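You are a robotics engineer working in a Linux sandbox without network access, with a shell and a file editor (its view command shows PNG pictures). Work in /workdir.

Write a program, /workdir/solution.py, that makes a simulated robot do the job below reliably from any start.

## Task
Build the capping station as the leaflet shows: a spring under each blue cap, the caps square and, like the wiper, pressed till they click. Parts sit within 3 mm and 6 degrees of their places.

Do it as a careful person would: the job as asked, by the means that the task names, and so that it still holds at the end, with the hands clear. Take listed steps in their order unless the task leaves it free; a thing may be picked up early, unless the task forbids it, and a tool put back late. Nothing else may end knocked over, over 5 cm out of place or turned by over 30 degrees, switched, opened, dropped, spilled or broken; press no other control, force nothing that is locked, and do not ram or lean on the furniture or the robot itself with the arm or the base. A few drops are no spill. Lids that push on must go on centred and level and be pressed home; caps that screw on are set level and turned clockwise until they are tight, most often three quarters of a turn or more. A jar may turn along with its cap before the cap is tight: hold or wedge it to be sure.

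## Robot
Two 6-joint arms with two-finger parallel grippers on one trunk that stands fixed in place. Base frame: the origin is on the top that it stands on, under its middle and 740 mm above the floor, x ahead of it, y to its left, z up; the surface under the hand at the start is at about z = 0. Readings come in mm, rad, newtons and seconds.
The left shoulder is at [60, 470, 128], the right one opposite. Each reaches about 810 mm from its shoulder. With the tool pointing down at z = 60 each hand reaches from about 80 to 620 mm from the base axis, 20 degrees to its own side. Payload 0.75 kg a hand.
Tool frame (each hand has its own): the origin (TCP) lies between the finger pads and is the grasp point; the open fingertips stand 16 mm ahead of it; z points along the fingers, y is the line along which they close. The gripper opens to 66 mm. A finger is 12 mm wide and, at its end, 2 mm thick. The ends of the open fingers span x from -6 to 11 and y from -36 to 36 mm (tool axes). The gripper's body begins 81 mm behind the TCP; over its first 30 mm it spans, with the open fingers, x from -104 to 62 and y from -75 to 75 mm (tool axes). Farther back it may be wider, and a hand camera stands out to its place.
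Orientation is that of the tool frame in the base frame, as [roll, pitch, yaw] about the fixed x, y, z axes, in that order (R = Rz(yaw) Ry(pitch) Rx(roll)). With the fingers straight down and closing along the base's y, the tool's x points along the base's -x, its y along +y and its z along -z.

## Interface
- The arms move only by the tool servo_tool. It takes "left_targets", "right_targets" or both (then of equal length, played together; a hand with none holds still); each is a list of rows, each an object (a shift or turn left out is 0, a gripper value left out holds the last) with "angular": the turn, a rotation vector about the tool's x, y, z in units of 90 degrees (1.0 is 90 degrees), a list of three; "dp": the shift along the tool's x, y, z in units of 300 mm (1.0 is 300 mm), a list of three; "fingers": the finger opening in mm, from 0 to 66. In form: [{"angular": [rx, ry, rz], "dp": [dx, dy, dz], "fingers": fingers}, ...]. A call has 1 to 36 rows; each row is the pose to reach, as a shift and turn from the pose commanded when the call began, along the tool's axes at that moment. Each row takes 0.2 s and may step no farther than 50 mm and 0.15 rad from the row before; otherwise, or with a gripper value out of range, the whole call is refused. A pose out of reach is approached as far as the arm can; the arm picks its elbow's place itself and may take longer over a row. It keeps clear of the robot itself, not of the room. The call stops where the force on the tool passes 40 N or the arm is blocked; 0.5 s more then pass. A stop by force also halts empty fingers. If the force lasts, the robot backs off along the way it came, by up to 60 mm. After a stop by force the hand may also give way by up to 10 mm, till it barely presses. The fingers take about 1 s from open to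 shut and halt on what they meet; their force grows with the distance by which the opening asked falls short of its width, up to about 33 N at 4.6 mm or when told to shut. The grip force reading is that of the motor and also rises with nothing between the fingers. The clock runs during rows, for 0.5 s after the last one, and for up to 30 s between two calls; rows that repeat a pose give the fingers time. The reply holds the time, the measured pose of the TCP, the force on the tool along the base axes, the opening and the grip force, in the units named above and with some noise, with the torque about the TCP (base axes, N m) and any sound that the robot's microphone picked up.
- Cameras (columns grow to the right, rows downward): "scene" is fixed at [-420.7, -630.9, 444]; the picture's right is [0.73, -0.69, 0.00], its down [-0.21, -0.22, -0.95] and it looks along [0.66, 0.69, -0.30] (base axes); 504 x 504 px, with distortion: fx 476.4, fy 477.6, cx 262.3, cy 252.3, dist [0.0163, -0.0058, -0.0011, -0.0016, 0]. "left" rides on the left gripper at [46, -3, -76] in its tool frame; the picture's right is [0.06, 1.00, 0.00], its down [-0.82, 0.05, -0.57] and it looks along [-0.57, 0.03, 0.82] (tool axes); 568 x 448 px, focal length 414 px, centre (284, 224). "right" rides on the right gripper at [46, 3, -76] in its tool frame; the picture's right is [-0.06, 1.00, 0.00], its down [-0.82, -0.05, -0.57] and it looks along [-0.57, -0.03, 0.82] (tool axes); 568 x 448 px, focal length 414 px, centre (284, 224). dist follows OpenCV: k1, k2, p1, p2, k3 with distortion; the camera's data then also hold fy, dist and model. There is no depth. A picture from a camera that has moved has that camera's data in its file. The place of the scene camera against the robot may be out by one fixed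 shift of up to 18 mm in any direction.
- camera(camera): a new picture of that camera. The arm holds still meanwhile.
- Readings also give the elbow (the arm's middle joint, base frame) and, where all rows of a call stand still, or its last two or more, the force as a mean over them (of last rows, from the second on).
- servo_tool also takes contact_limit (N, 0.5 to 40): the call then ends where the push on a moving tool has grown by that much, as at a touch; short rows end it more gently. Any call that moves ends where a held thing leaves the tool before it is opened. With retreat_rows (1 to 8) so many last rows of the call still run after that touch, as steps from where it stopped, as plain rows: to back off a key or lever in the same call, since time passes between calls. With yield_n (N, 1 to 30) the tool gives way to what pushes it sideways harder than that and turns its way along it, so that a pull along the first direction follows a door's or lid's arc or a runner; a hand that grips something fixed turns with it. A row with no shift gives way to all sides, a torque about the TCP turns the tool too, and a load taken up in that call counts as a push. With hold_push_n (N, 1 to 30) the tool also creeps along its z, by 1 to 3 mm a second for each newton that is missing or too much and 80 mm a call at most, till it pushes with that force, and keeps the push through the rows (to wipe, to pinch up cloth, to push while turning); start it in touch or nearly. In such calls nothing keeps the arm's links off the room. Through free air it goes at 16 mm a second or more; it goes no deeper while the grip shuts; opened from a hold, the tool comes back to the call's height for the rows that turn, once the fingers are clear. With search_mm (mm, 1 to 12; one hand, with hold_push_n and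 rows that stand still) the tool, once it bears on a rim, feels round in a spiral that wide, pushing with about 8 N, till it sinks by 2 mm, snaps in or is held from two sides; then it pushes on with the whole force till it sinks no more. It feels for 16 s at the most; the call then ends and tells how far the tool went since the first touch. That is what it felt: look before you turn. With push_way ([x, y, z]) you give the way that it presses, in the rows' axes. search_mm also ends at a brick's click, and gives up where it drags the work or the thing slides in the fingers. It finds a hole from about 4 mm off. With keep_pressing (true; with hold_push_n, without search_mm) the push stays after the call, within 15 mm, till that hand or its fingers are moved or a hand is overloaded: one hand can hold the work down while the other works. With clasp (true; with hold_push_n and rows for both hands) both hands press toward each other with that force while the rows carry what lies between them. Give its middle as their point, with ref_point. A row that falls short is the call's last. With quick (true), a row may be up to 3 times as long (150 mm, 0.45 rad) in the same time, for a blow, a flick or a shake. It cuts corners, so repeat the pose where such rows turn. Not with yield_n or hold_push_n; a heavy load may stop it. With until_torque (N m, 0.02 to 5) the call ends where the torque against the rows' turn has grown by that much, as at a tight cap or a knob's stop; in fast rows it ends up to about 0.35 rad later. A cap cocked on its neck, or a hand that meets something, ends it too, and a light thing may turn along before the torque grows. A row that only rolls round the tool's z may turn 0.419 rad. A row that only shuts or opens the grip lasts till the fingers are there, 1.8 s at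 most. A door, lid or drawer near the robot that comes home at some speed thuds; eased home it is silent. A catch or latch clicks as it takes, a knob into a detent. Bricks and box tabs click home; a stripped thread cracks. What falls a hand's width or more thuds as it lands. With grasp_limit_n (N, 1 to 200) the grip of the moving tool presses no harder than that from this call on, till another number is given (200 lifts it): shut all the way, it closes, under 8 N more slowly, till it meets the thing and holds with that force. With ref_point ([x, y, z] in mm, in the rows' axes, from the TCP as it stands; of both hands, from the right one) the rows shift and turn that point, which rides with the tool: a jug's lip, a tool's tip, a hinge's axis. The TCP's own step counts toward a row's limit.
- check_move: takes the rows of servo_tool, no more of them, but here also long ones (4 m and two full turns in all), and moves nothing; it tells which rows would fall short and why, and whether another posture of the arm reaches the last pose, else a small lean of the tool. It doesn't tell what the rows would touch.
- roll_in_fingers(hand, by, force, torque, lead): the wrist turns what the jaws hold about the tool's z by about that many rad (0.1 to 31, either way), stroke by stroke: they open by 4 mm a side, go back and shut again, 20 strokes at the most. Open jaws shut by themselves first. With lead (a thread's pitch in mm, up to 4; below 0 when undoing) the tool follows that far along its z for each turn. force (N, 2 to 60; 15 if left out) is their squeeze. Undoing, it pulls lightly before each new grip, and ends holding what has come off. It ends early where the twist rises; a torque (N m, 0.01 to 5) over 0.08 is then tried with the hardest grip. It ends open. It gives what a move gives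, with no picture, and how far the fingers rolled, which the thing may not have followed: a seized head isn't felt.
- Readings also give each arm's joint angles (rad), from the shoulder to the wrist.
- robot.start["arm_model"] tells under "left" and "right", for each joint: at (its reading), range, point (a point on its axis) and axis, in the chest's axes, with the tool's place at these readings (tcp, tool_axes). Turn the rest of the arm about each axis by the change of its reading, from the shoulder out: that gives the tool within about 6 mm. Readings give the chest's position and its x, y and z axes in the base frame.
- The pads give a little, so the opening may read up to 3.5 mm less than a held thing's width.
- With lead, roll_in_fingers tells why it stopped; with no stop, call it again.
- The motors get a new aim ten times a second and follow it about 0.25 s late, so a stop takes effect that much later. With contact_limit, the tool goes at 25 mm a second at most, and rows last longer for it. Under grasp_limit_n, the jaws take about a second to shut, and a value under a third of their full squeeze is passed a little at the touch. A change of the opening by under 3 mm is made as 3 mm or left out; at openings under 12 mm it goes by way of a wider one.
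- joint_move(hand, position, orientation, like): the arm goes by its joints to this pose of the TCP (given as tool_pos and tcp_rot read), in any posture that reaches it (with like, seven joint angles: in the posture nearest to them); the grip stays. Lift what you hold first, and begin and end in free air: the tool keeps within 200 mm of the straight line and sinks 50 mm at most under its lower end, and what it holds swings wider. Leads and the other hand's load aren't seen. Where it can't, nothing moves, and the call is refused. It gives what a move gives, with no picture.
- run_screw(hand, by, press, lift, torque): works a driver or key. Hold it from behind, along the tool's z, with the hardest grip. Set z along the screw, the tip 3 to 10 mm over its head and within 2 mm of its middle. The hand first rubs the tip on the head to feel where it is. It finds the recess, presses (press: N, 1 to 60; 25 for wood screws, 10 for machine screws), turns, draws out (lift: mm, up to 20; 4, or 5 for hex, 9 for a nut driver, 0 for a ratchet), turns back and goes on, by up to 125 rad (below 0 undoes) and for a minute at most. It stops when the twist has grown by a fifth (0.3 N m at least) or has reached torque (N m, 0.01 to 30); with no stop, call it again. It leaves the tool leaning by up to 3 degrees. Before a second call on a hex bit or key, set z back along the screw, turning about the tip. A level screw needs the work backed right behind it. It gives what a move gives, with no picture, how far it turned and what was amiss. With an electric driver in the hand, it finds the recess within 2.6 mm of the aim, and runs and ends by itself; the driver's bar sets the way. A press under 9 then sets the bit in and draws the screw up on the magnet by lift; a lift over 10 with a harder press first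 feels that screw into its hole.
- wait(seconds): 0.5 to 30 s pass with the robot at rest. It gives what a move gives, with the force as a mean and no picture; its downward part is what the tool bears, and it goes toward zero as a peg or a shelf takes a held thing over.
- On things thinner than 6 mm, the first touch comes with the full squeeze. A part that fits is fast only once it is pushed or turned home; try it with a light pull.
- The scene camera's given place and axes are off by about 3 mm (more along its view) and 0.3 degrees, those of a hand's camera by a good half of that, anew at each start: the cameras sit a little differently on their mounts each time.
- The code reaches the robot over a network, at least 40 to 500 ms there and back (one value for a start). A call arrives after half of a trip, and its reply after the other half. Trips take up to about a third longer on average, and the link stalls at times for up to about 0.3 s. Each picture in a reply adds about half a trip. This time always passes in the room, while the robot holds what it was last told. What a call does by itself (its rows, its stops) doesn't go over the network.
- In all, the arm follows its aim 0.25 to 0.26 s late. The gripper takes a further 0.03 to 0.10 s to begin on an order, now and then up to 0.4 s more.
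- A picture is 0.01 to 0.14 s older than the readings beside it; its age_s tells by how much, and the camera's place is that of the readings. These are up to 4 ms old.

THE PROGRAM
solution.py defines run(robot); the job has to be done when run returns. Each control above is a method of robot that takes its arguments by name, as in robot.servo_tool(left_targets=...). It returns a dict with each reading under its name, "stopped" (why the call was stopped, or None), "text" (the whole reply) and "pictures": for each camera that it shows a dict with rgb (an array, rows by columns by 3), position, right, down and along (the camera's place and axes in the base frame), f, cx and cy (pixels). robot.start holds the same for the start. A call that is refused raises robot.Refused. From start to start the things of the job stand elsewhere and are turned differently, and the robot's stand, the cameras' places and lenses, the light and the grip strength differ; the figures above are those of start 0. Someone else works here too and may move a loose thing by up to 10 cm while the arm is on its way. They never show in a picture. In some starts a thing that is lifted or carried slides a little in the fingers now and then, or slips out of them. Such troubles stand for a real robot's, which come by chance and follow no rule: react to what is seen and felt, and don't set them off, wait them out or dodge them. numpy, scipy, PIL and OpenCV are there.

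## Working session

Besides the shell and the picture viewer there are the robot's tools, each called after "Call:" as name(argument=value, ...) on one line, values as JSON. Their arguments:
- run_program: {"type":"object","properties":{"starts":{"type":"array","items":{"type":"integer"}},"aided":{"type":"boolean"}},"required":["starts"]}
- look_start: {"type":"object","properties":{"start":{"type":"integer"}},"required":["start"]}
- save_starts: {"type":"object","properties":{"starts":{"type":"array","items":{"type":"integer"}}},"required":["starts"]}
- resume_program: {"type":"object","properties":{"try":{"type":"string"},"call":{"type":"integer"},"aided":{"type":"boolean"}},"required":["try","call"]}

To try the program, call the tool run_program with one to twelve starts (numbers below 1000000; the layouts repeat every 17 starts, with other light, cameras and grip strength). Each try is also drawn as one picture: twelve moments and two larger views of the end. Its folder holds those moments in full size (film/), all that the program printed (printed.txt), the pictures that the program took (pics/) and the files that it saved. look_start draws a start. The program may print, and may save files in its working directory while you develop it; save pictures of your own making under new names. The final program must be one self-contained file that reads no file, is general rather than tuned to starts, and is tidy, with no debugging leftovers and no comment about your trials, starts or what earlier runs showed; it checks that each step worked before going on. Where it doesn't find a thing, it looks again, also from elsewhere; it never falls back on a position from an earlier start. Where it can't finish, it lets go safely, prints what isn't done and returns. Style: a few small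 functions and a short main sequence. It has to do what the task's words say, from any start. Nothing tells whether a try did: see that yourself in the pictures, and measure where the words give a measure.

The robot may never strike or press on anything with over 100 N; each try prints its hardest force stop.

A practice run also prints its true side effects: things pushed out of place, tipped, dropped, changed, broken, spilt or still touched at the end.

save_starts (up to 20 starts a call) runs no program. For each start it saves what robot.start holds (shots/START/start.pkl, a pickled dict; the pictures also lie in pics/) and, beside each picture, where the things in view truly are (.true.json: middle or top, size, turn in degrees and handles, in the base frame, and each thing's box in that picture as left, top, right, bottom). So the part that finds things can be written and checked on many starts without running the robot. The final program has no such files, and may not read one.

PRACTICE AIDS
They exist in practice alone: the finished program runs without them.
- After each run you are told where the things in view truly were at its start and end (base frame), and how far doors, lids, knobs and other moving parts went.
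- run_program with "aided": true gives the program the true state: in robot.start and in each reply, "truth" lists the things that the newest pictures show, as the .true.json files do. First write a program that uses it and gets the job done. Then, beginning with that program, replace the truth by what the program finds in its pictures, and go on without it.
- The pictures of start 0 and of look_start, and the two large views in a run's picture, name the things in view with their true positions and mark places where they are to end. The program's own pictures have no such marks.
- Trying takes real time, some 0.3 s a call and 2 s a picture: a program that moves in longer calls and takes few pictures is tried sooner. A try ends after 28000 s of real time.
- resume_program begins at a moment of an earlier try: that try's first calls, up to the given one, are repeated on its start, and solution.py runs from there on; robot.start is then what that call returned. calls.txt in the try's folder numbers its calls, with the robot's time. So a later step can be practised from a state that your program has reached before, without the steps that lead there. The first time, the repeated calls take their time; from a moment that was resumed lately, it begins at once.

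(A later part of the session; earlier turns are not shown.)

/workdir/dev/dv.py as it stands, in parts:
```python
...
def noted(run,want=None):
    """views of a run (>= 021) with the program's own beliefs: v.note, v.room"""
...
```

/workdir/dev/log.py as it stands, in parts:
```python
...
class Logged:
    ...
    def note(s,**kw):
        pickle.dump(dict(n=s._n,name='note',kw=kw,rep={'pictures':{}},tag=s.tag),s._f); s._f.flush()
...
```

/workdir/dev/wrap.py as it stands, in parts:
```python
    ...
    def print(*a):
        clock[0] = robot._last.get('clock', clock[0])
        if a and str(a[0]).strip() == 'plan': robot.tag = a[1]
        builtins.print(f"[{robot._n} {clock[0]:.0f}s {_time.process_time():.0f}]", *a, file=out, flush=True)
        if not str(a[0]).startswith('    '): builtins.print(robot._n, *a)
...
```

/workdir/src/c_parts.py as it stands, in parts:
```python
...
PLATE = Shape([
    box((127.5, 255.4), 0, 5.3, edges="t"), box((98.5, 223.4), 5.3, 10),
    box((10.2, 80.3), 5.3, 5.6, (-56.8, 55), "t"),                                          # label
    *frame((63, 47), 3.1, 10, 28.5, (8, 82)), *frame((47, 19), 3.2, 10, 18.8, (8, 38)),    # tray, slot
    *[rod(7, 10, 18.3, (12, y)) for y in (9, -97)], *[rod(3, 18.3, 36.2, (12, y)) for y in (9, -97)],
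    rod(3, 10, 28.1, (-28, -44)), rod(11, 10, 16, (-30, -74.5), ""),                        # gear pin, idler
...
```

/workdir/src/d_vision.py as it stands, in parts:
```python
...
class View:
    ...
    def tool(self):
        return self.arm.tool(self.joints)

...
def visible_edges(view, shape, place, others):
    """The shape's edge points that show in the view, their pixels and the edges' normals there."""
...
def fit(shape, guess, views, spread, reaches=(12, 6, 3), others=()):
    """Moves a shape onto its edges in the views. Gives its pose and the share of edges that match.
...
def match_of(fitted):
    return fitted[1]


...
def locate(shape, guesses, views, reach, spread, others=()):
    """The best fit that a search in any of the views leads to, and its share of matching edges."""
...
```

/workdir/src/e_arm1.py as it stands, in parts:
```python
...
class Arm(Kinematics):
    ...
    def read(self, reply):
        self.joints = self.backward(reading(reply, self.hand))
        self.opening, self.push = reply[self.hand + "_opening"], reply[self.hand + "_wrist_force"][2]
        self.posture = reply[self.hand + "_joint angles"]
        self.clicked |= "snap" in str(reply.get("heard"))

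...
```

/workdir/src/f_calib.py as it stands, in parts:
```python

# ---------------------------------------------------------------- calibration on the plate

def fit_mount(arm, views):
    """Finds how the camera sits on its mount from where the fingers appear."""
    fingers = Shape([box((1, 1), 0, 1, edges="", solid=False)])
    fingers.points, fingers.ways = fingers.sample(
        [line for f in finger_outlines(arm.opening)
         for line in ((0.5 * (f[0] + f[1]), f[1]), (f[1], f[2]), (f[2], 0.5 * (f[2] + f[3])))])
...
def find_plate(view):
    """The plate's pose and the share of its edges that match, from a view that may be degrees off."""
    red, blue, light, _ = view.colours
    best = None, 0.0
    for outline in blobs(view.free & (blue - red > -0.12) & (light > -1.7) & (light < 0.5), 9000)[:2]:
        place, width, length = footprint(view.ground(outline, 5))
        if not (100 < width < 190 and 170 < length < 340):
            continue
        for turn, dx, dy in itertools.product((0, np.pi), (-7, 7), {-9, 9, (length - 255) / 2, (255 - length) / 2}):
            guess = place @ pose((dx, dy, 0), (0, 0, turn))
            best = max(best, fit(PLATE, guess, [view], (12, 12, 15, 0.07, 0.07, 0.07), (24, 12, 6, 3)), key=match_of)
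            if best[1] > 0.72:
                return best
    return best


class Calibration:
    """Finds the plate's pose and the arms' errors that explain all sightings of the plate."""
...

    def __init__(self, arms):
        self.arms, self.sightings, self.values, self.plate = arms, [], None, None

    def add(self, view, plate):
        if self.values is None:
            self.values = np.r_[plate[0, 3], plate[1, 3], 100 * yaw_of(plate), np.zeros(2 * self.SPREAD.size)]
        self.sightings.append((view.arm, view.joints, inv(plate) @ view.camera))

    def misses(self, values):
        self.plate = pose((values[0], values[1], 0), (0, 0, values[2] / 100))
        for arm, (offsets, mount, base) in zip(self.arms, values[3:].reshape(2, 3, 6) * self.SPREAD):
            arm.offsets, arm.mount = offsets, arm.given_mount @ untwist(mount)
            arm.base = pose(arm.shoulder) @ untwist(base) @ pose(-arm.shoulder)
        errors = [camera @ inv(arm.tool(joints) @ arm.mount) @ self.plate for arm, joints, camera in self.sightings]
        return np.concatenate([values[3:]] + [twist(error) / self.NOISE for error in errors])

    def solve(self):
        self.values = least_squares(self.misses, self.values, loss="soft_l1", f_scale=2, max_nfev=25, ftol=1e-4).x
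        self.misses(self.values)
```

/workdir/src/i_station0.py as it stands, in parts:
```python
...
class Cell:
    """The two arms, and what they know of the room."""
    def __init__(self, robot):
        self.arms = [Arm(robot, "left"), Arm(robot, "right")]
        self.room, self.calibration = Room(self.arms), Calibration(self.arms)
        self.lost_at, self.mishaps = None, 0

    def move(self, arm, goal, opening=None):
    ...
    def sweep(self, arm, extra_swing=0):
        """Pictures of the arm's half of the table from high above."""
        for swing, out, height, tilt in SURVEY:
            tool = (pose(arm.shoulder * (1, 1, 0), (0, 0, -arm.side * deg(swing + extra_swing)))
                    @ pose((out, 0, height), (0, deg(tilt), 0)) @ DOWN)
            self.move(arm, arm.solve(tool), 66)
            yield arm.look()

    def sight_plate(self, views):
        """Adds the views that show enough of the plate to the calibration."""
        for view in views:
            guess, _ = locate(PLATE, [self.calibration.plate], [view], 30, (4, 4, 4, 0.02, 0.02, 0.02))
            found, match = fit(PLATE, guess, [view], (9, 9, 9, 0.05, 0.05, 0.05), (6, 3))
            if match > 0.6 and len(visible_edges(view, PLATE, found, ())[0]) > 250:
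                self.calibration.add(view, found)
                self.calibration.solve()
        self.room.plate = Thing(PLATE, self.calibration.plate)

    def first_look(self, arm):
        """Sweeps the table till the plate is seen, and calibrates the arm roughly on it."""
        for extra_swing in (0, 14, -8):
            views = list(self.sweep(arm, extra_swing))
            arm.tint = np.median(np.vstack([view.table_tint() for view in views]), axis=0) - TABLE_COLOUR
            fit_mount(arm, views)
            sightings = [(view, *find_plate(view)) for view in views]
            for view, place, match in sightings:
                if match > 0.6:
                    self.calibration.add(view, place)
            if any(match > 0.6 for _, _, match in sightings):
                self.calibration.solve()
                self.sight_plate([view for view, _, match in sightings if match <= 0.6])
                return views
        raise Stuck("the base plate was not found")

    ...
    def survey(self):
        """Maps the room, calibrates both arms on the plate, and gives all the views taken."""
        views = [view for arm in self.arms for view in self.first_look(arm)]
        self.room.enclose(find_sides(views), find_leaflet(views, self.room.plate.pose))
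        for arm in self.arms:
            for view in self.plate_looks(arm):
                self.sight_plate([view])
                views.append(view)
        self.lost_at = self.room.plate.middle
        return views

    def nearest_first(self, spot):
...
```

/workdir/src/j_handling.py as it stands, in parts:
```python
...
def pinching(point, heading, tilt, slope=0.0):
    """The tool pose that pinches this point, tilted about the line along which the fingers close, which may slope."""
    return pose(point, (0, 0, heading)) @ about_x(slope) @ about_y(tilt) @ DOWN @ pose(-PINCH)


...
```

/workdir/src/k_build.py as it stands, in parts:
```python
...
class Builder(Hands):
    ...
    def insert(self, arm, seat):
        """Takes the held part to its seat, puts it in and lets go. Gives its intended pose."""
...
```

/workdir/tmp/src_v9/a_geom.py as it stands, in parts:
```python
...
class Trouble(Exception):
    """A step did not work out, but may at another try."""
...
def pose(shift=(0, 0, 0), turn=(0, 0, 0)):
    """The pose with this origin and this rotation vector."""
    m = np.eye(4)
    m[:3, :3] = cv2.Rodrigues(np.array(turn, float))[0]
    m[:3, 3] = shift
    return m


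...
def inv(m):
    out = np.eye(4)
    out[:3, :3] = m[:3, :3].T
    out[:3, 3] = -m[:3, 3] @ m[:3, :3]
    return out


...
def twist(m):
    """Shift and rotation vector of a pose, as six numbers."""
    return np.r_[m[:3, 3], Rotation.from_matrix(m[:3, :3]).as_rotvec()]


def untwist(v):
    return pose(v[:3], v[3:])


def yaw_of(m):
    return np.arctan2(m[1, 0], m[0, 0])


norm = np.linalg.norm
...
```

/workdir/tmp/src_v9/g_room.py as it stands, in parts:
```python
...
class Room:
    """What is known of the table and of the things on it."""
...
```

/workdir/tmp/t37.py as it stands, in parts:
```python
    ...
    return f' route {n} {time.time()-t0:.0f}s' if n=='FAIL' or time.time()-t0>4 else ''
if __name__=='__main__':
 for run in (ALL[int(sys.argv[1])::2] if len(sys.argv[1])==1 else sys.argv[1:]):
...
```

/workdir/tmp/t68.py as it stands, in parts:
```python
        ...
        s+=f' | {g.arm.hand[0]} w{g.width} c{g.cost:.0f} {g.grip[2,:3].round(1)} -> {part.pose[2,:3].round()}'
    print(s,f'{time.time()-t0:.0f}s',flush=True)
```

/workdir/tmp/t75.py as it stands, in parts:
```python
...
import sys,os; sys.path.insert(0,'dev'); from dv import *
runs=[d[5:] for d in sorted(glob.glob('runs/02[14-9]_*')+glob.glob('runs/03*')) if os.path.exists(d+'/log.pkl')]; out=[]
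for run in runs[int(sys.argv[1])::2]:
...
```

```bash
cd /workdir; export OMP_NUM_THREADS=1 OPENBLAS_NUM_THREADS=1; python - <<'E'
import sys; sys.path.insert(0,'dev'); from sub import sub
s=open('src/f_calib.py').read(); i=s.index('    def __init__(self, arms):')
open('src/f_calib.py','w').write(s[:i]+'''    def __init__(self, arms):
        self.arms, self.sightings, self.values = arms, [], np.zeros(3 + 2 * self.SPREAD.size)
        self.adopt(self.values)

    def adopt(self, values):
        self.plate = pose((values[0], values[1], 0), (0, 0, values[2] / 100))
        for arm, (offsets, mount, base) in zip(self.arms, values[3:].reshape(2, 3, 6) * self.SPREAD):
            arm.offsets, arm.mount = offsets, arm.given_mount @ untwist(mount)
            arm.base = pose(arm.shoulder) @ untwist(base) @ pose(-arm.shoulder)

    def miss(self, sighting):
        return twist(sighting.camera @ inv(sighting.view.camera) @ self.plate) / self.NOISE

    def costs(self, values):
        self.adopt(values)
        misses = np.concatenate([self.miss(sighting) for sighting in self.sightings])
        return np.r_[values[3:], misses / (1 + (misses / 3) ** 2) ** 0.25]

    def add(self, view, plate, match):
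        """Takes in a sighting. While the sightings disagree, the least sure of those that are off is left out."""
        if not self.sightings:
            self.values[:3] = plate[0, 3], plate[1, 3], 100 * yaw_of(plate)
        self.sightings.append(Sighting(match, view, inv(plate) @ view.camera))
        while self.sightings:
            self.values = least_squares(self.costs, self.values, max_nfev=25, ftol=1e-4).x
            self.adopt(self.values)
            odd = [sighting for sighting in self.sightings if abs(self.miss(sighting)).max() > 8]
            if not odd:
                break
            doubtful = min(odd, key=lambda sighting: sighting.match)
            self.sightings = [sighting for sighting in self.sightings if sighting is not doubtful]
''')
sub('f_calib.py','''# ---------------------------------------------------------------- calibration on the plate

''','''# ---------------------------------------------------------------- calibration on the plate

SURE = 0.68  # the share of its edges that match where the plate is truly found
Sighting = collections.namedtuple("Sighting", "match view camera")  # the camera's pose is in the plate's frame


''')
sub('f_calib.py','''            if best[1] > 0.72:
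''','''            if match_of(best) > SURE + 0.08:
''')
sub('i_station0.py','''            guess, _ = locate(PLATE, [self.calibration.plate], [view], 30, (4, 4, 4, 0.02, 0.02, 0.02))
            found, match = fit(PLATE, guess, [view], (9, 9, 9, 0.05, 0.05, 0.05), (6, 3))
            if match > 0.6 and len(visible_edges(view, PLATE, found, ())[0]) > 250:
                self.calibration.add(view, found)
                self.calibration.solve()
''','''            guess, _ = locate(PLATE, [self.calibration.plate], [view], 50, (4, 4, 4, 0.02, 0.02, 0.02))
            found, match = fit(PLATE, guess, [view], (9, 9, 9, 0.05, 0.05, 0.05), (6, 3))
            if match > SURE and len(visible_edges(view, PLATE, found, ())[0]) > 250:
                self.calibration.add(view, found, match)
''')
sub('i_station0.py','''            views = list(self.sweep(arm, extra_swing))
''','''            views = list(self.sweep(arm, extra_swing + 2 * (self.mishaps % 4)))
''')
sub('i_station0.py','''                if match > 0.6:
                    self.calibration.add(view, place)
            if any(match > 0.6 for _, _, match in sightings):
                self.calibration.solve()
                self.sight_plate([view for view, _, match in sightings if match <= 0.6])
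                return views
''','''                if match > SURE:
                    self.calibration.add(view, place, match)
            if self.calibration.count(arm):
                self.sight_plate([view for view, _, match in sightings if match <= SURE])
                return views
''')
sub('i_station0.py','''        views = [view for arm in self.arms for view in self.first_look(arm)]
''','''        self.calibration = Calibration(self.arms)
        views = [view for arm in self.arms for view in self.first_look(arm)]
''')
sub('i_station0.py','''                views.append(view)
        self.lost_at''','''                views.append(view)
            if self.calibration.count(arm) < 5:
                raise Trouble(f"the {arm.hand} arm's sightings of the plate do not agree")
        self.lost_at''')
sub('i_station0.py','''        self.room, self.calibration = Room(self.arms), Calibration(self.arms)
        self.lost_at, self.mishaps = None, 0
''','''        self.room, self.calibration, self.lost_at, self.mishaps = Room(self.arms), None, None, 0
''')
sub('f_calib.py','''    def add(self, view, plate, match):''','''    def count(self, arm):
        return sum(sighting.view.arm is arm for sighting in self.sightings)

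    def add(self, view, plate, match):''')
E
cat > tmp/t74.py <<'E'
# replays the calibration of runs
import sys,os,time; sys.path.insert(0,'dev'); from dv import *
def replay(run,talk):
    N=noted(run,lambda e:e['n']<85 and e['tag']=='survey'); by={v.n:v.note['by'] for v in N}; last={v.note['hand']:v.note for v in N}; t0=time.time()
    n=[v.n for v in N if v.note['parts']]; looks=[k for k in by if by[k]=='looks' and k<(n[0] if n else 99)][:-2 if n else None]
    arms,V=views(run,lambda e:e['n'] in by); c=Cell.__new__(Cell); c.arms=list(arms.values()); c.room=Room(c.arms); c.calibration=K=Calibration(c.arms); c.mishaps=0
    add=K.add; added=[]
    def adding(v,p,m):
        add(v,p,m); added.append(v.n)
        if talk: print('   add',v.n,v.arm.hand,twist(p)*(1,1,1,57,57,57),round(m,2),'->',K.values[:3],abs(K.values[3:]).max().round(1),np.array([abs(K.miss(s)).max() for s in K.sightings]).round(1))
    K.add=adding
    for a in c.arms:
        W=[v for v in V if by[v.n]=='sweep' and v.arm is a]
        c.sweep=lambda arm,e=0:W[:7] if e==0 else W[7:14]; a.opening=66; c.first_look(a)
    c.sight_plate([v for v in V if v.n in looks]); d=[]
    for a in c.arms:
        import copy; b=copy.copy(a); b.__dict__.update(last[a.hand]['arm'])
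        for y in (-80,80):
            q=a.solve(K.plate@pinching((10,y,40),1,0)); d.append(norm((inv(K.plate)@a.tool(q)-inv(N[-1].note['plate'])@b.tool(q))[:3,3]))
    print(run,[K.count(a) for a in c.arms],'dropped',sorted(set(added)-{s.view.n for s in K.sightings}),'not sighted',sorted(set(looks)-set(added)),'prior',abs(K.values[3:]).max().round(1),'miss',max(abs(K.miss(s)).max() for s in K.sightings).round(1),'change',np.array(d),f'{time.time()-t0:.0f}s',flush=True)
if __name__=='__main__':
    runs=[d[5:] for d in sorted(glob.glob('runs/02[14-9]_*')+glob.glob('runs/03*')) if os.path.exists(d+'/log.pkl')]
    for run in runs[int(sys.argv[1])::2] if len(sys.argv[1])==1 else sys.argv[1:]:
        try: replay(run,len(sys.argv[1])>1)
        except Exception as e: print(run,repr(e))
E
python tmp/t74.py 028_start313; sed 's/SURE = 0.68/SURE = 0.6/' -i src/f_calib.py;  python tmp/t74.py 028_start313; sed 's/SURE = 0.6 /SURE = 0.68 /' -i src/f_calib.py; grep SURE src/f_calib.py
```

```text
   add 17 left [263.94  23.25   1.99  -0.56   2.57   1.59] 0.86 -> [286.26  27.64   4.13] 0.6 [0.1]
   add 11 left [284.83  24.3    1.68  -0.32  -0.68   1.98] 0.89 -> [284.85  26.7    2.64] 0.9 [1.2 3.7]
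   add 13 left [281.86  27.08  -3.2   -0.23   0.74   1.6 ] 0.83 -> [283.49  31.41   2.19] 1.3 [1.5 4.9 2. ]
   add 15 left [284.72  30.55  -4.53  -0.19   0.49   1.14] 0.86 -> [283.49  31.42   2.19] 1.3 [1.5 5.  2. ]
   add 28 right [298.52  -1.9   -3.37  -4.42  -2.38  -0.34] 0.84 -> [280.87  30.95   1.74] 1.8 [1.5 4.9 2.  0.3]
   add 26 right [280.54  30.15   0.86  -0.02   0.14   1.25] 0.86 -> [280.56  30.74   1.63] 1.8 [1.5 4.9 2.  0.8 0.8]
   add 32 right [280.14  30.76   1.01  -0.11   0.1    0.93] 0.86 -> [280.38  30.61   1.58] 1.9 [1.5 4.9 2.  0.8 0.8 0.9]
   add 35 left [281.27  30.74   0.23  -0.3    0.39   1.25] 0.87 -> [280.51  30.63   1.59] 1.9 [2.  5.6 1.5 0.8 0.8 0.9 1.5]
   add 37 left [280.7   32.14   0.39  -0.18   0.36   1.27] 0.89 -> [280.75  30.83   1.55] 1.9 [2.4 6.  1.4 0.8 0.8 0.9 1.3 1.5]
   add 39 left [280.7   29.56  -0.45  -0.24   0.09   0.88] 0.85 -> [280.74  30.94   1.56] 1.9 [2.4 6.1 1.3 0.8 0.8 0.9 1.2 1.6 0.7]
   add 41 left [280.17  31.39  -1.11   0.22   0.39   0.83] 0.84 -> [280.98  30.88   1.51] 1.9 [2.4 6.3 1.3 0.8 0.8 0.9 0.9 1.9 1.1 2.3]
   add 44 left [281.41  29.98   0.31  -0.34   0.02   0.93] 0.85 -> [281.28  30.55   1.46] 1.9 [2.7 6.3 1.2 0.8 0.8 0.9 0.7 1.8 0.8 2.5 1.8]
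   add 46 left [281.25  30.27  -0.37  -0.1    0.08   0.88] 0.89 -> [281.3   30.55   1.46] 1.9 [2.8 6.4 1.1 0.8 0.8 0.9 0.6 2.  0.8 2.4 1.8 0.8]
   add 48 left [281.15  30.19  -0.71  -0.37   0.09   0.74] 0.88 -> [281.48  30.66   1.43] 1.9 [2.9 6.3 1.  0.8 0.8 0.9 0.8 1.9 0.8 2.2 1.7 0.6 1.6]
   add 50 left [280.92  29.85  -0.58  -0.29   0.19   0.99] 0.91 -> [281.72  30.56   1.38] 1.9 [3.1 6.3 1.  0.8 0.8 0.9 1.  2.4 0.7 2.  1.6 0.4 1.6 1.4]
   add 53 right [282.28  30.65  -0.22  -0.11  -0.1    0.66] 0.82 -> [281.61  30.62   1.34] 1.9 [3.1 6.3 1.  0.6 0.9 1.  1.  2.4 0.7 2.  1.6 0.4 1.6 1.4 0.6]
   add 55 right [281.47  30.28  -0.38  -0.01  -0.04   0.67] 0.74 -> [281.61  30.6    1.34] 1.9 [3.1 6.3 1.  0.5 1.  0.9 1.  2.4 0.7 2.  1.6 0.4 1.6 1.4 0.7 0.5]
   add 57 right [281.73  31.33   0.1    0.07   0.04   0.78] 0.79 -> [281.7   30.75   1.36] 1.9 [3.1 6.3 1.  0.6 1.  0.9 1.  2.4 0.7 2.  1.6 0.4 1.6 1.4 0.7 0.5 0.3]
   add 59 right [282.09  29.75  -1.1   -0.37   0.21   0.93] 0.81 -> [281.87  30.94   1.39] 2.0 [3.1 6.3 1.  0.8 0.9 0.9 1.  2.4 0.7 2.  1.6 0.4 1.6 1.4 0.5 0.6 1.3 2.3]
   add 62 right [282.61  31.47   0.16   0.21  -0.16   0.9 ] 0.79 -> [281.92  31.07   1.4 ] 1.9 [3.1 6.2 1.  0.9 0.8 1.2 1.  2.4 0.7 2.  1.6 0.4 1.6 1.4 0.6 0.6 1.4 2.5 1.2]
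   add 64 right [281.85  31.14  -0.53   0.02   0.08   0.8 ] 0.82 -> [281.93  31.03   1.4 ] 1.9 [3.1 6.3 1.  0.9 0.8 1.2 1.  2.4 0.7 2.  1.6 0.4 1.6 1.4 0.6 0.6 1.4 2.3 1.3 1.1]
   add 66 right [282.07  31.23  -0.36   0.06  -0.02   0.92] 0.83 -> [281.98  31.04   1.41] 1.9 [3.1 6.3 1.  0.9 0.8 1.3 1.  2.4 0.7 2.  1.6 0.4 1.6 1.4 0.7 0.6 1.4 2.2 1.2 1.  0.8]
028_start313 [11, 10] dropped [15] not sighted [] prior 1.9 miss 6.3 change [11.25 10.55  0.08  0.09] 10s
   add 13 left [262.26  24.31 -16.42  -4.59   2.25   1.9 ] 0.62 -> [276.77  66.37   3.22] 3.1 [0.3]
   add 17 left [263.94  23.25   1.99  -0.56   2.57   1.59] 0.86 -> [289.22  26.36   5.15] 2.4 [0.6]
   add 11 left [278.57  61.47   4.61   3.97   2.46   2.72] 0.76 -> [289.22  26.37   5.15] 2.4 [0.6]
   add 15 left [307.54  68.81  10.93   2.07   0.12   3.24] 0.83 -> [289.22  26.37   5.15] 2.4 [0.6]
   add 28 right [298.52  -1.9   -3.37  -4.42  -2.38  -0.34] 0.84 -> [283.7   27.99   1.92] 2.4 [0.2 0.5]
   add 26 right [282.07  25.8    0.83  -0.05   0.17   1.34] 0.86 -> [283.08  27.88   1.1 ] 2.4 [0.2 0.8 0.7]
   add 32 right [282.64  27.92   0.97  -0.11   0.1    0.62] 0.86 -> [282.95  27.75   1.03] 2.4 [0.2 0.8 0.7 0.9]
   add 53 right [283.54  27.87  -0.19  -0.12  -0.1    0.45] 0.82 -> [283.01  27.86   0.95] 2.4 [0.2 0.6 0.9 0.9 0.6]
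   add 55 right [282.88  27.52  -0.38  -0.02  -0.03   0.45] 0.74 -> [283.    27.84   0.95] 2.4 [0.2 0.5 1.  0.9 0.7 0.5]
   add 57 right [283.18  28.61   0.12   0.07   0.05   0.55] 0.79 -> [283.16  28.04   0.96] 2.4 [0.2 0.6 1.  0.8 0.7 0.5 0.3]
   add 59 right [283.58  27.02  -1.09  -0.39   0.21   0.7 ] 0.81 -> [283.42  28.27   0.97] 2.4 [0.2 0.7 0.8 0.9 0.5 0.6 1.4 2.3]
   add 62 right [284.17  28.81   0.18   0.21  -0.17   0.66] 0.79 -> [283.53  28.42   0.96] 2.4 [0.2 0.8 0.8 1.2 0.6 0.6 1.5 2.5 1.2]
   add 64 right [283.46  28.51  -0.55  -0.     0.08   0.55] 0.81 -> [283.52  28.39   0.97] 2.4 [0.2 0.8 0.8 1.2 0.6 0.6 1.5 2.3 1.3 1.2]
   add 66 right [283.67  28.59  -0.35   0.06  -0.02   0.67] 0.84 -> [283.55  28.4    0.99] 2.4 [0.2 0.8 0.7 1.2 0.7 0.7 1.4 2.1 1.2 1.1 0.8]
028_start313 [1, 10] dropped [11, 13, 15] not sighted [35, 37, 39, 41, 44, 46, 48, 50] prior 2.4 miss 2.1 change [19.22 16.84  0.09  0.12] 8s
SURE = 0.68  # the share of its edges that match where the plate is truly found
            if match_of(best) > SURE + 0.08:
```

```bash
cd /workdir && ls && wc -l src/*.py && cat dev/final.sh dev/mk.sh && cat tmp/t74.py
```

```text
__pycache__
dev
pics
runs
shots
solution.py
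src
src_v1
start0
tmp
   73 src/a_geom.py
  127 src/b_shapes.py
  112 src/c_parts.py
  198 src/d_vision.py
   46 src/e_arm0.py
  140 src/e_arm1.py
   81 src/f_calib.py
   91 src/g_room.py
  146 src/h_detect.py
  131 src/i_station0.py
  274 src/j_handling.py
  172 src/k_build.py
 1591 total
#!/bin/bash
# the final program: src without the debug prints
cd /workdir; cat src/*.py | grep -v '^ *print("    ' > solution.py; python -m py_compile solution.py && wc -l solution.py
#!/bin/bash
# mk.sh files... -> solution.py
cd /workdir; cat "$@" > solution.py; python -m py_compile solution.py && wc -l solution.py
# replays the calibration of runs
import sys,os,time; sys.path.insert(0,'dev'); from dv import *
def replay(run,talk):
    N=noted(run,lambda e:e['n']<85 and e['tag']=='survey'); by={v.n:v.note['by'] for v in N}; last={v.note['hand']:v.note for v in N}; t0=time.time()
    n=[v.n for v in N if v.note['parts']]; looks=[k for k in by if by[k]=='looks' and k<(n[0] if n else 99)][:-2 if n else None]
    arms,V=views(run,lambda e:e['n'] in by); c=Cell.__new__(Cell); c.arms=list(arms.values()); c.room=Room(c.arms); c.calibration=K=Calibration(c.arms); c.mishaps=0
    add=K.add; added=[]
    def adding(v,p,m):
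        add(v,p,m); added.append(v.n)
        if talk: print('   add',v.n,v.arm.hand,twist(p)*(1,1,1,57,57,57),round(m,2),'->',K.values[:3],abs(K.values[3:]).max().round(1),np.array([abs(K.miss(s)).max() for s in K.sightings]).round(1))
    K.add=adding
    for a in c.arms:
        W=[v for v in V if by[v.n]=='sweep' and v.arm is a]
        c.sweep=lambda arm,e=0:W[:7] if e==0 else W[7:14]; a.opening=66; c.first_look(a)
    c.sight_plate([v for v in V if v.n in looks]); d=[]
    for a in c.arms:
        import copy; b=copy.copy(a); b.__dict__.update(last[a.hand]['arm'])
        for y in (-80,80):
            q=a.solve(K.plate@pinching((10,y,40),1,0)); d.append(norm((inv(K.plate)@a.tool(q)-inv(N[-1].note['plate'])@b.tool(q))[:3,3]))
    print(run,[K.count(a) for a in c.arms],'dropped',sorted(set(added)-{s.view.n for s in K.sightings}),'not sighted',sorted(set(looks)-set(added)),'prior',abs(K.values[3:]).max().round(1),'miss',max(abs(K.miss(s)).max() for s in K.sightings).round(1),'change',np.array(d),f'{time.time()-t0:.0f}s',flush=True)
if __name__=='__main__':
    runs=[d[5:] for d in sorted(glob.glob('runs/02[14-9]_*')+glob.glob('runs/03*')) if os.path.exists(d+'/log.pkl')]
    for run in runs[int(sys.argv[1])::2] if len(sys.argv[1])==1 else sys.argv[1:]:
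        try: replay(run,len(sys.argv[1])>1)
        except Exception as e: print(run,repr(e))
```

```bash
cd /workdir && cat src/f_calib.py src/i_station0.py
```

```text
# ---------------------------------------------------------------- calibration on the plate

SURE = 0.68  # the share of its edges that match where the plate is truly found
Sighting = collections.namedtuple("Sighting", "match view camera")  # the camera's pose is in the plate's frame


def fit_mount(arm, views):
    """Finds how the camera sits on its mount from where the fingers appear."""
    fingers = Shape([box((1, 1), 0, 1, edges="", solid=False)])
    fingers.points, fingers.ways = fingers.sample(
        [line for f in finger_outlines(arm.opening)
         for line in ((0.5 * (f[0] + f[1]), f[1]), (f[1], f[2]), (f[2], 0.5 * (f[2] + f[3])))])
    shifts = []
    for view in views:
        free, view.free = view.free, np.ones_like(view.free)
        found, _ = fit(fingers, view.tool, [view], (1.5, 1.2, 1.8, 0.003, 0.003, 0.003), (24, 12, 6, 3))
        shifts.append(twist(inv(found) @ view.tool))
        view.free = free
    arm.given_mount = arm.mount = untwist(np.median(shifts, axis=0)) @ arm.mount


def find_plate(view):
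    """The plate's pose and the share of its edges that match, from a view that may be degrees off."""
    red, blue, light, _ = view.colours
    best = None, 0.0
    for outline in blobs(view.free & (blue - red > -0.12) & (light > -1.7) & (light < 0.5), 9000)[:2]:
        place, width, length = footprint(view.ground(outline, 5))
        if not (100 < width < 190 and 170 < length < 340):
            continue
        for turn, dx, dy in itertools.product((0, np.pi), (-7, 7), {-9, 9, (length - 255) / 2, (255 - length) / 2}):
            guess = place @ pose((dx, dy, 0), (0, 0, turn))
            best = max(best, fit(PLATE, guess, [view], (12, 12, 15, 0.07, 0.07, 0.07), (24, 12, 6, 3)), key=match_of)
            if match_of(best) > SURE + 0.08:
                return best
    return best


class Calibration:
    """Finds the plate's pose and the arms' errors that explain all sightings of the plate."""

    SPREAD = np.array([(0.02, 0.01, 0.008, 0.06, 0.03, 0.05),     # joint offsets
                       (0.5, 0.7, 0.7, 0.003, 0.003, 0.003),      # camera mount
                       (5.0, 3.0, 1.5, 0.003, 0.005, 0.002)])     # base
    NOISE = np.array([0.4, 0.4, 0.4, 0.003, 0.003, 0.003])

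    def __init__(self, arms):
        self.arms, self.sightings, self.values = arms, [], np.zeros(3 + 2 * self.SPREAD.size)
        self.adopt(self.values)

    def adopt(self, values):
        self.plate = pose((values[0], values[1], 0), (0, 0, values[2] / 100))
        for arm, (offsets, mount, base) in zip(self.arms, values[3:].reshape(2, 3, 6) * self.SPREAD):
            arm.offsets, arm.mount = offsets, arm.given_mount @ untwist(mount)
            arm.base = pose(arm.shoulder) @ untwist(base) @ pose(-arm.shoulder)

    def miss(self, sighting):
        return twist(sighting.camera @ inv(sighting.view.camera) @ self.plate) / self.NOISE

    def costs(self, values):
        self.adopt(values)
        misses = np.concatenate([self.miss(sighting) for sighting in self.sightings])
        return np.r_[values[3:], misses / (1 + (misses / 3) ** 2) ** 0.25]

    def count(self, arm):
        return sum(sighting.view.arm is arm for sighting in self.sightings)

    def add(self, view, plate, match):
        """Takes in a sighting. While the sightings disagree, the least sure of those that are off is left out."""
        if not self.sightings:
            self.values[:3] = plate[0, 3], plate[1, 3], 100 * yaw_of(plate)
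        self.sightings.append(Sighting(match, view, inv(plate) @ view.camera))
        while self.sightings:
            self.values = least_squares(self.costs, self.values, max_nfev=25, ftol=1e-4).x
            self.adopt(self.values)
            odd = [sighting for sighting in self.sightings if abs(self.miss(sighting)).max() > 8]
            if not odd:
                break
            doubtful = min(odd, key=lambda sighting: sighting.match)
            self.sightings = [sighting for sighting in self.sightings if sighting is not doubtful]


# ---------------------------------------------------------------- looking round

# Survey poses: swing toward the middle (degrees), distance from the shoulder, height, tilt (degrees).
SURVEY = [(0, 250, 265, 27), (15, 330, 225, 5), (30, 250, 265, 27), (45, 420, 225, 5),
          (72, 420, 225, 5), (90, 250, 265, 27), (60, 250, 265, 27)]
# Looks at the plate: how far along it toward the arm, heading from the arm's own, tilt (both in degrees), distance.
PLATE_LOOKS = [(40, 0, 0, 190), (-40, 0, -20, 170), (0, 80, 0, 170), (0, 155, 10, 200),
               (50, 40, 25, 170), (0, -80, 0, 170), (0, -155, 10, 200), (-40, -30, -10, 230)]
# Looks round a spot (heading, tilt, distance), and close looks at it in the order of their preference (tilt, heading).
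NEAR_LOOKS = [(0, 0, 260), (90, 0, 240), (-90, 0, 240), (0, 30, 300), (160, 0, 240)]
CLOSE_LOOKS = list(itertools.product((0, 20, -20, 35), (0, 90, -90, 170, 45, -45, 135, -135)))


class Cell:
    """The two arms, and what they know of the room."""

    def __init__(self, robot):
        self.arms = [Arm(robot, "left"), Arm(robot, "right")]
        self.room, self.calibration, self.lost_at, self.mishaps = Room(self.arms), None, None, 0

    def move(self, arm, goal, opening=None):
        """Takes the arm to these joint positions, once the other arm is out of the way."""
        for other in self.arms:
            if other is not arm and other.side * other.now[1, 3] < 400:
                other.follow(self.room.route(other, READY, other.opening))
        arm.follow(self.room.route(arm, goal, arm.opening if opening is None else opening), opening,
                   20 if arm.held else 40)

    def sweep(self, arm, extra_swing=0):
        """Pictures of the arm's half of the table from high above."""
        for swing, out, height, tilt in SURVEY:
            tool = (pose(arm.shoulder * (1, 1, 0), (0, 0, -arm.side * deg(swing + extra_swing)))
                    @ pose((out, 0, height), (0, deg(tilt), 0)) @ DOWN)
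            self.move(arm, arm.solve(tool), 66)
            yield arm.look()

    def sight_plate(self, views):
        """Adds the views that show enough of the plate to the calibration."""
        for view in views:
            guess, _ = locate(PLATE, [self.calibration.plate], [view], 50, (4, 4, 4, 0.02, 0.02, 0.02))
            found, match = fit(PLATE, guess, [view], (9, 9, 9, 0.05, 0.05, 0.05), (6, 3))
            if match > SURE and len(visible_edges(view, PLATE, found, ())[0]) > 250:
                self.calibration.add(view, found, match)
        self.room.plate = Thing(PLATE, self.calibration.plate)

    def first_look(self, arm):
        """Sweeps the table till the plate is seen, and calibrates the arm roughly on it."""
        for extra_swing in (0, 14, -8):
            views = list(self.sweep(arm, extra_swing + 2 * (self.mishaps % 4)))
            arm.tint = np.median(np.vstack([view.table_tint() for view in views]), axis=0) - TABLE_COLOUR
            fit_mount(arm, views)
            sightings = [(view, *find_plate(view)) for view in views]
            for view, place, match in sightings:
                if match > SURE:
                    self.calibration.add(view, place, match)
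            if self.calibration.count(arm):
                self.sight_plate([view for view, _, match in sightings if match <= SURE])
                return views
        raise Stuck("the base plate was not found")

    def looks(self, arm, poses):
        """Pictures of spots, each from a heading beside the arm's own, a tilt (both in degrees) and a distance."""
        for spot, heading, tilt, distance in poses:
            dx, dy, _ = spot - arm.shoulder
            goal = arm.solve(gaze(spot, np.arctan2(dy, dx) + deg(heading), deg(tilt), distance))
            if reachable(goal) and self.room.clearance(arm, goal, 66) > 20:
                try:
                    self.move(arm, goal, 66)
                except Trouble:
                    continue
                yield arm.look()

    def plate_looks(self, arm):
        plate = self.room.plate.pose
        return self.looks(arm, [(apply(plate, (0, y * arm.side, 10)), *rest) for y, *rest in PLATE_LOOKS])

    def survey(self):
        """Maps the room, calibrates both arms on the plate, and gives all the views taken."""
        self.calibration = Calibration(self.arms)
        views = [view for arm in self.arms for view in self.first_look(arm)]
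        self.room.enclose(find_sides(views), find_leaflet(views, self.room.plate.pose))
        for arm in self.arms:
            for view in self.plate_looks(arm):
                self.sight_plate([view])
                views.append(view)
            if self.calibration.count(arm) < 5:
                raise Trouble(f"the {arm.hand} arm's sightings of the plate do not agree")
        self.lost_at = self.room.plate.middle
        return views

    def nearest_first(self, spot):
        return sorted(self.arms, key=lambda arm: norm(spot - arm.shoulder))

    def views_round(self, spot):
        """Pictures of the surroundings of a spot, and then of everything."""
        arms = self.nearest_first(spot)
        yield from self.looks(arms[0], [(spot * (1, 1, 0), *rest) for rest in NEAR_LOOKS])
        for extra_swing, arm in itertools.product((0, 12), arms):
            yield from self.plate_looks(arm)
            yield from self.sweep(arm, extra_swing)

    def close_views(self, spot, size):
        """Up to four close pictures of a thing of this size, from different sides."""
        poses = [(spot, heading + 20 * (self.mishaps % 4), tilt, 135 + 0.7 * size) for tilt, heading in CLOSE_LOOKS]
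        return itertools.islice((view for arm in self.nearest_first(spot) for view in self.looks(arm, poses)), 4)

    def inspect(self, hint):
        """Looks closely at a hint, and notes the part that is there, if any."""
        if part := identify(hint, self.close_views(hint.spot, hint.size), self.room):
            self.room.parts.append(part)
        print("    found", bool(part), "at", hint.spot)

    def look_for(self, kind, count, views):
        """Follows up the hints in the views till so many loose parts of the kind are known. Tells whether they are."""
        def enough():
            return sum(part.kind is kind for part in self.room.parts) >= count

        views, examined = iter(views), []
        while not enough() and (view := next(views, None)):
            for hint in hints(view, self.room, [kind.colour]):
                if not enough() and all(norm(hint.spot - spot) > 12 for spot in examined):
                    examined.append(hint.spot)
                    self.inspect(hint)
        return enough()

    def forget(self, part):
        """Notes that a part is no longer where it was thought to be."""
        self.room.parts.remove(part)
        self.lost_at = part.middle
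```

```bash
cd /workdir && export OMP_NUM_THREADS=1 OPENBLAS_NUM_THREADS=1; (timeout 560 python tmp/t74.py 0 > tmp/o0.txt 2>&1 &  timeout 560 python tmp/t74.py 1 > tmp/o1.txt 2>&1; wait); cat tmp/o0.txt tmp/o1.txt
```

```text
021_start103 [12, 7] dropped [] not sighted [] prior 2.3 miss 5.5 change [0.43 0.32 0.09 0.16] 9s
021_start105 [11, 6] dropped [17, 28, 30, 32, 53, 67] not sighted [] prior 1.5 miss 3.7 change [0.11 0.25 0.19 0.33] 12s
021_start107 [9, 9] dropped [13, 17, 32] not sighted [] prior 1.7 miss 7.7 change [0.52 1.03 0.99 1.2 ] 12s
021_start109 [11, 3] dropped [] not sighted [] prior 2.1 miss 5.2 change [ 0.23  0.17 15.12 15.65] 7s
021_start111 [11, 10] dropped [17, 32] not sighted [] prior 1.4 miss 4.1 change [0.27 0.25 0.26 0.43] 12s
021_start113 [10, 9] dropped [15, 17, 30] not sighted [] prior 1.7 miss 3.9 change [1.86 0.85 0.63 0.43] 11s
024_start119 [12, 11] dropped [] not sighted [] prior 3.1 miss 5.5 change [0.04 0.03 0.08 0.06] 9s
024_start123 [7, 10] dropped [11, 13, 15, 32, 35, 44] not sighted [] prior 2.8 miss 5.4 change [4.57 4.18 0.58 0.61] 10s
024_start125 [10, 10] dropped [32] not sighted [] prior 1.2 miss 7.9 change [0.08 0.08 0.13 0.34] 12s
024_start127 [10, 11] dropped [17] not sighted [] prior 1.1 miss 7.1 change [0.36 0.17 0.08 0.05] 11s
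024_start130 [10, 10] dropped [13, 15] not sighted [] prior 1.7 miss 4.8 change [0.19 0.1  0.03 0.06] 11s
025_start206 [11, 10] dropped [17] not sighted [] prior 1.5 miss 7.4 change [0.18 0.19 0.03 0.02] 12s
025_start209 [9, 8] dropped [13, 17, 30] not sighted [] prior 1.7 miss 2.2 change [0.4  0.82 0.52 1.1 ] 11s
025_start212 [10, 10] dropped [15, 31] not sighted [] prior 1.1 miss 5.9 change [0.55 0.46 0.73 0.74] 10s
025_start214 [6, 7] dropped [11, 13, 17] not sighted [35, 37] prior 1.3 miss 2.9 change [0.33 0.34 0.03 0.09] 7s
025_start218 [11, 10] dropped [] not sighted [] prior 1.1 miss 3.0 change [0.06 0.06 0.16 0.14] 10s
025_start220 [11, 6] dropped [17] not sighted [] prior 1.2 miss 1.9 change [0.1  0.19 0.19 0.2 ] 9s
026_start1 [11, 11] dropped [] not sighted [] prior 2.4 miss 2.7 change [0.01 0.   0.01 0.04] 10s
026_start217 [10, 10] dropped [17] not sighted [] prior 1.3 miss 3.5 change [0.46 0.32 0.1  0.11] 9s
026_start3 [10, 11] dropped [15, 17] not sighted [] prior 1.5 miss 3.0 change [0.64 0.11 0.07 0.05] 9s
026_start7 [11, 10] dropped [] not sighted [] prior 1.9 miss 2.7 change [0.63 0.57 0.02 0.02] 9s
026_start9 [10, 10] dropped [11, 17, 32] not sighted [] prior 1.4 miss 2.2 change [0.52 0.35 0.14 0.57] 12s
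027_start10 [11, 6] dropped [] not sighted [] prior 1.3 miss 2.1 change [0.05 0.08 0.09 0.09] 9s
027_start13 [11, 10] dropped [] not sighted [] prior 0.9 miss 7.2 change [0.48 0.42 0.01 0.01] 10s
027_start3 [10, 11] dropped [15, 17] not sighted [] prior 1.4 miss 3.2 change [0.47 0.2  0.05 0.03] 10s
027_start5 [10, 10] dropped [17] not sighted [] prior 1.6 miss 4.5 change [0.42 0.39 0.05 0.09] 12s
027_start8 [10, 10] dropped [17, 32] not sighted [] prior 1.1 miss 1.8 change [0.24 0.28 0.63 0.61] 10s
028_start301 [10, 7] dropped [17] not sighted [] prior 1.2 miss 3.1 change [0.41 0.41 0.01 0.02] 9s
028_start303 [11, 10] dropped [] not sighted [] prior 1.0 miss 2.1 change [0.01 0.02 0.02 0.  ] 10s
028_start307 [11, 11] dropped [] not sighted [] prior 2.3 miss 4.5 change [0.01 0.01 0.08 0.07] 10s
028_start310 [7, 10] dropped [11, 13, 15, 35, 44] not sighted [] prior 2.8 miss 7.7 change [4.52 4.15 0.04 0.08] 11s
028_start315 [11, 10] dropped [17, 32] not sighted [] prior 1.4 miss 4.0 change [0.4  0.36 0.28 0.44] 13s
021_start104 [11, 10] dropped [17] not sighted [] prior 1.5 miss 6.3 change [0.35 0.21 0.1  0.1 ] 10s
021_start106 [8, 6] dropped [11, 13, 15, 35] not sighted [] prior 2.6 miss 7.5 change [4.75 3.55 0.41 0.46] 7s
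021_start108 [10, 8] dropped [32, 51] not sighted [] prior 1.1 miss 1.8 change [0.08 0.08 0.34 0.37] 12s
021_start110 [10, 7] dropped [16, 31] not sighted [] prior 1.0 miss 2.5 change [0.49 0.46 0.98 1.51] 9s
021_start112 [2, 6] dropped [11, 13] not sighted [35, 37, 39, 41, 44, 46, 48, 50] prior 2.2 miss 5.5 change [28.05 22.59  0.09  0.08] 7s
021_start114 [10, 7] dropped [17] not sighted [] prior 1.6 miss 4.6 change [1.18 1.09 0.19 0.14] 8s
024_start120 [11, 11] dropped [] not sighted [] prior 2.4 miss 4.6 change [0.36 0.48 0.16 0.14] 11s
024_start124 [10, 9] dropped [17] not sighted [] prior 1.7 miss 2.5 change [0.39 0.56 0.05 0.08] 10s
024_start126 [11, 10] dropped [15] not sighted [] prior 1.9 miss 3.8 change [0.57 0.57 0.1  0.1 ] 12s
024_start129 [3, 6] dropped [11, 13, 17] not sighted [35, 37, 39, 41, 44, 46] prior 1.3 miss 5.0 change [0.27 0.42 0.04 0.03] 7s
024_start131 [10, 7] dropped [17] not sighted [] prior 1.5 miss 3.7 change [0.3  0.19 0.21 0.16] 9s
025_start207 [10, 11] dropped [15, 17] not sighted [] prior 1.6 miss 3.4 change [0.72 0.35 0.06 0.07] 10s
025_start210 [10, 10] dropped [] not sighted [] prior 1.4 miss 3.1 change [0.06 0.06 0.06 0.09] 10s
025_start213 [11, 10] dropped [17, 32] not sighted [] prior 1.4 miss 2.9 change [0.26 0.24 0.05 0.35] 12s
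025_start217 [11, 10] dropped [] not sighted [] prior 1.7 miss 5.8 change [1.01 0.74 0.18 0.15] 9s
025_start219 [10, 11] dropped [11] not sighted [] prior 1.3 miss 4.6 change [0.1  0.14 0.04 0.02] 9s
026_start0 [11, 11] dropped [15] not sighted [] prior 2.1 miss 5.2 change [0.58 0.54 0.07 0.09] 10s
026_start11 [10, 10] dropped [15, 17] not sighted [] prior 1.7 miss 3.8 change [0.91 0.54 0.2  0.17] 11s
026_start219 [10, 11] dropped [11] not sighted [] prior 1.4 miss 5.5 change [0.1  0.19 0.04 0.05] 9s
026_start4 [7, 11] dropped [11, 13, 15, 49, 58] not sighted [83] prior 6.9 miss 5.9 change [3.69 4.26 3.07 3.36] 12s
026_start8 [10, 11] dropped [17] not sighted [] prior 1.1 miss 5.3 change [0.27 0.3  0.16 0.12] 9s
027_start0 [12, 11] dropped [] not sighted [] prior 2.3 miss 6.5 change [0.1  0.14 0.07 0.06] 9s
027_start12 [10, 7] dropped [17] not sighted [] prior 1.6 miss 5.4 change [0.4  0.44 0.44 0.35] 7s
027_start2 [11, 10] dropped [17] not sighted [] prior 1.5 miss 6.5 change [0.14 0.17 0.08 0.08] 11s
027_start4 [7, 10] dropped [11, 13, 15, 17, 46, 51] not sighted [83] prior 6.4 miss 3.9 change [1.3  0.67 4.17 4.42] 14s
027_start6 [11, 12] dropped [] not sighted [81] prior 1.1 miss 5.7 change [0.36 0.27 0.07 0.18] 12s
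028_start300 [10, 9] dropped [15, 17, 32] not sighted [] prior 1.7 miss 3.6 change [0.55 0.41 0.37 0.56] 12s
028_start302 [11, 10] dropped [] not sighted [] prior 0.9 miss 7.6 change [0.32 0.23 0.05 0.05] 9s
028_start305 [11, 6] dropped [17] not sighted [] prior 1.0 miss 2.8 change [0.15 0.27 0.01 0.02] 10s
028_start309 [11, 11] dropped [17] not sighted [] prior 1.6 miss 5.0 change [0.46 0.41 0.02 0.03] 11s
028_start313 [11, 10] dropped [15] not sighted [] prior 1.9 miss 6.3 change [11.25 10.55  0.08  0.09] 11s
028_start316 [2, 6] dropped [11, 13, 41] not sighted [35, 37, 39, 44, 46, 48, 50] prior 1.9 miss 7.3 change [26.71 23.89  0.1   0.07] 7s
```

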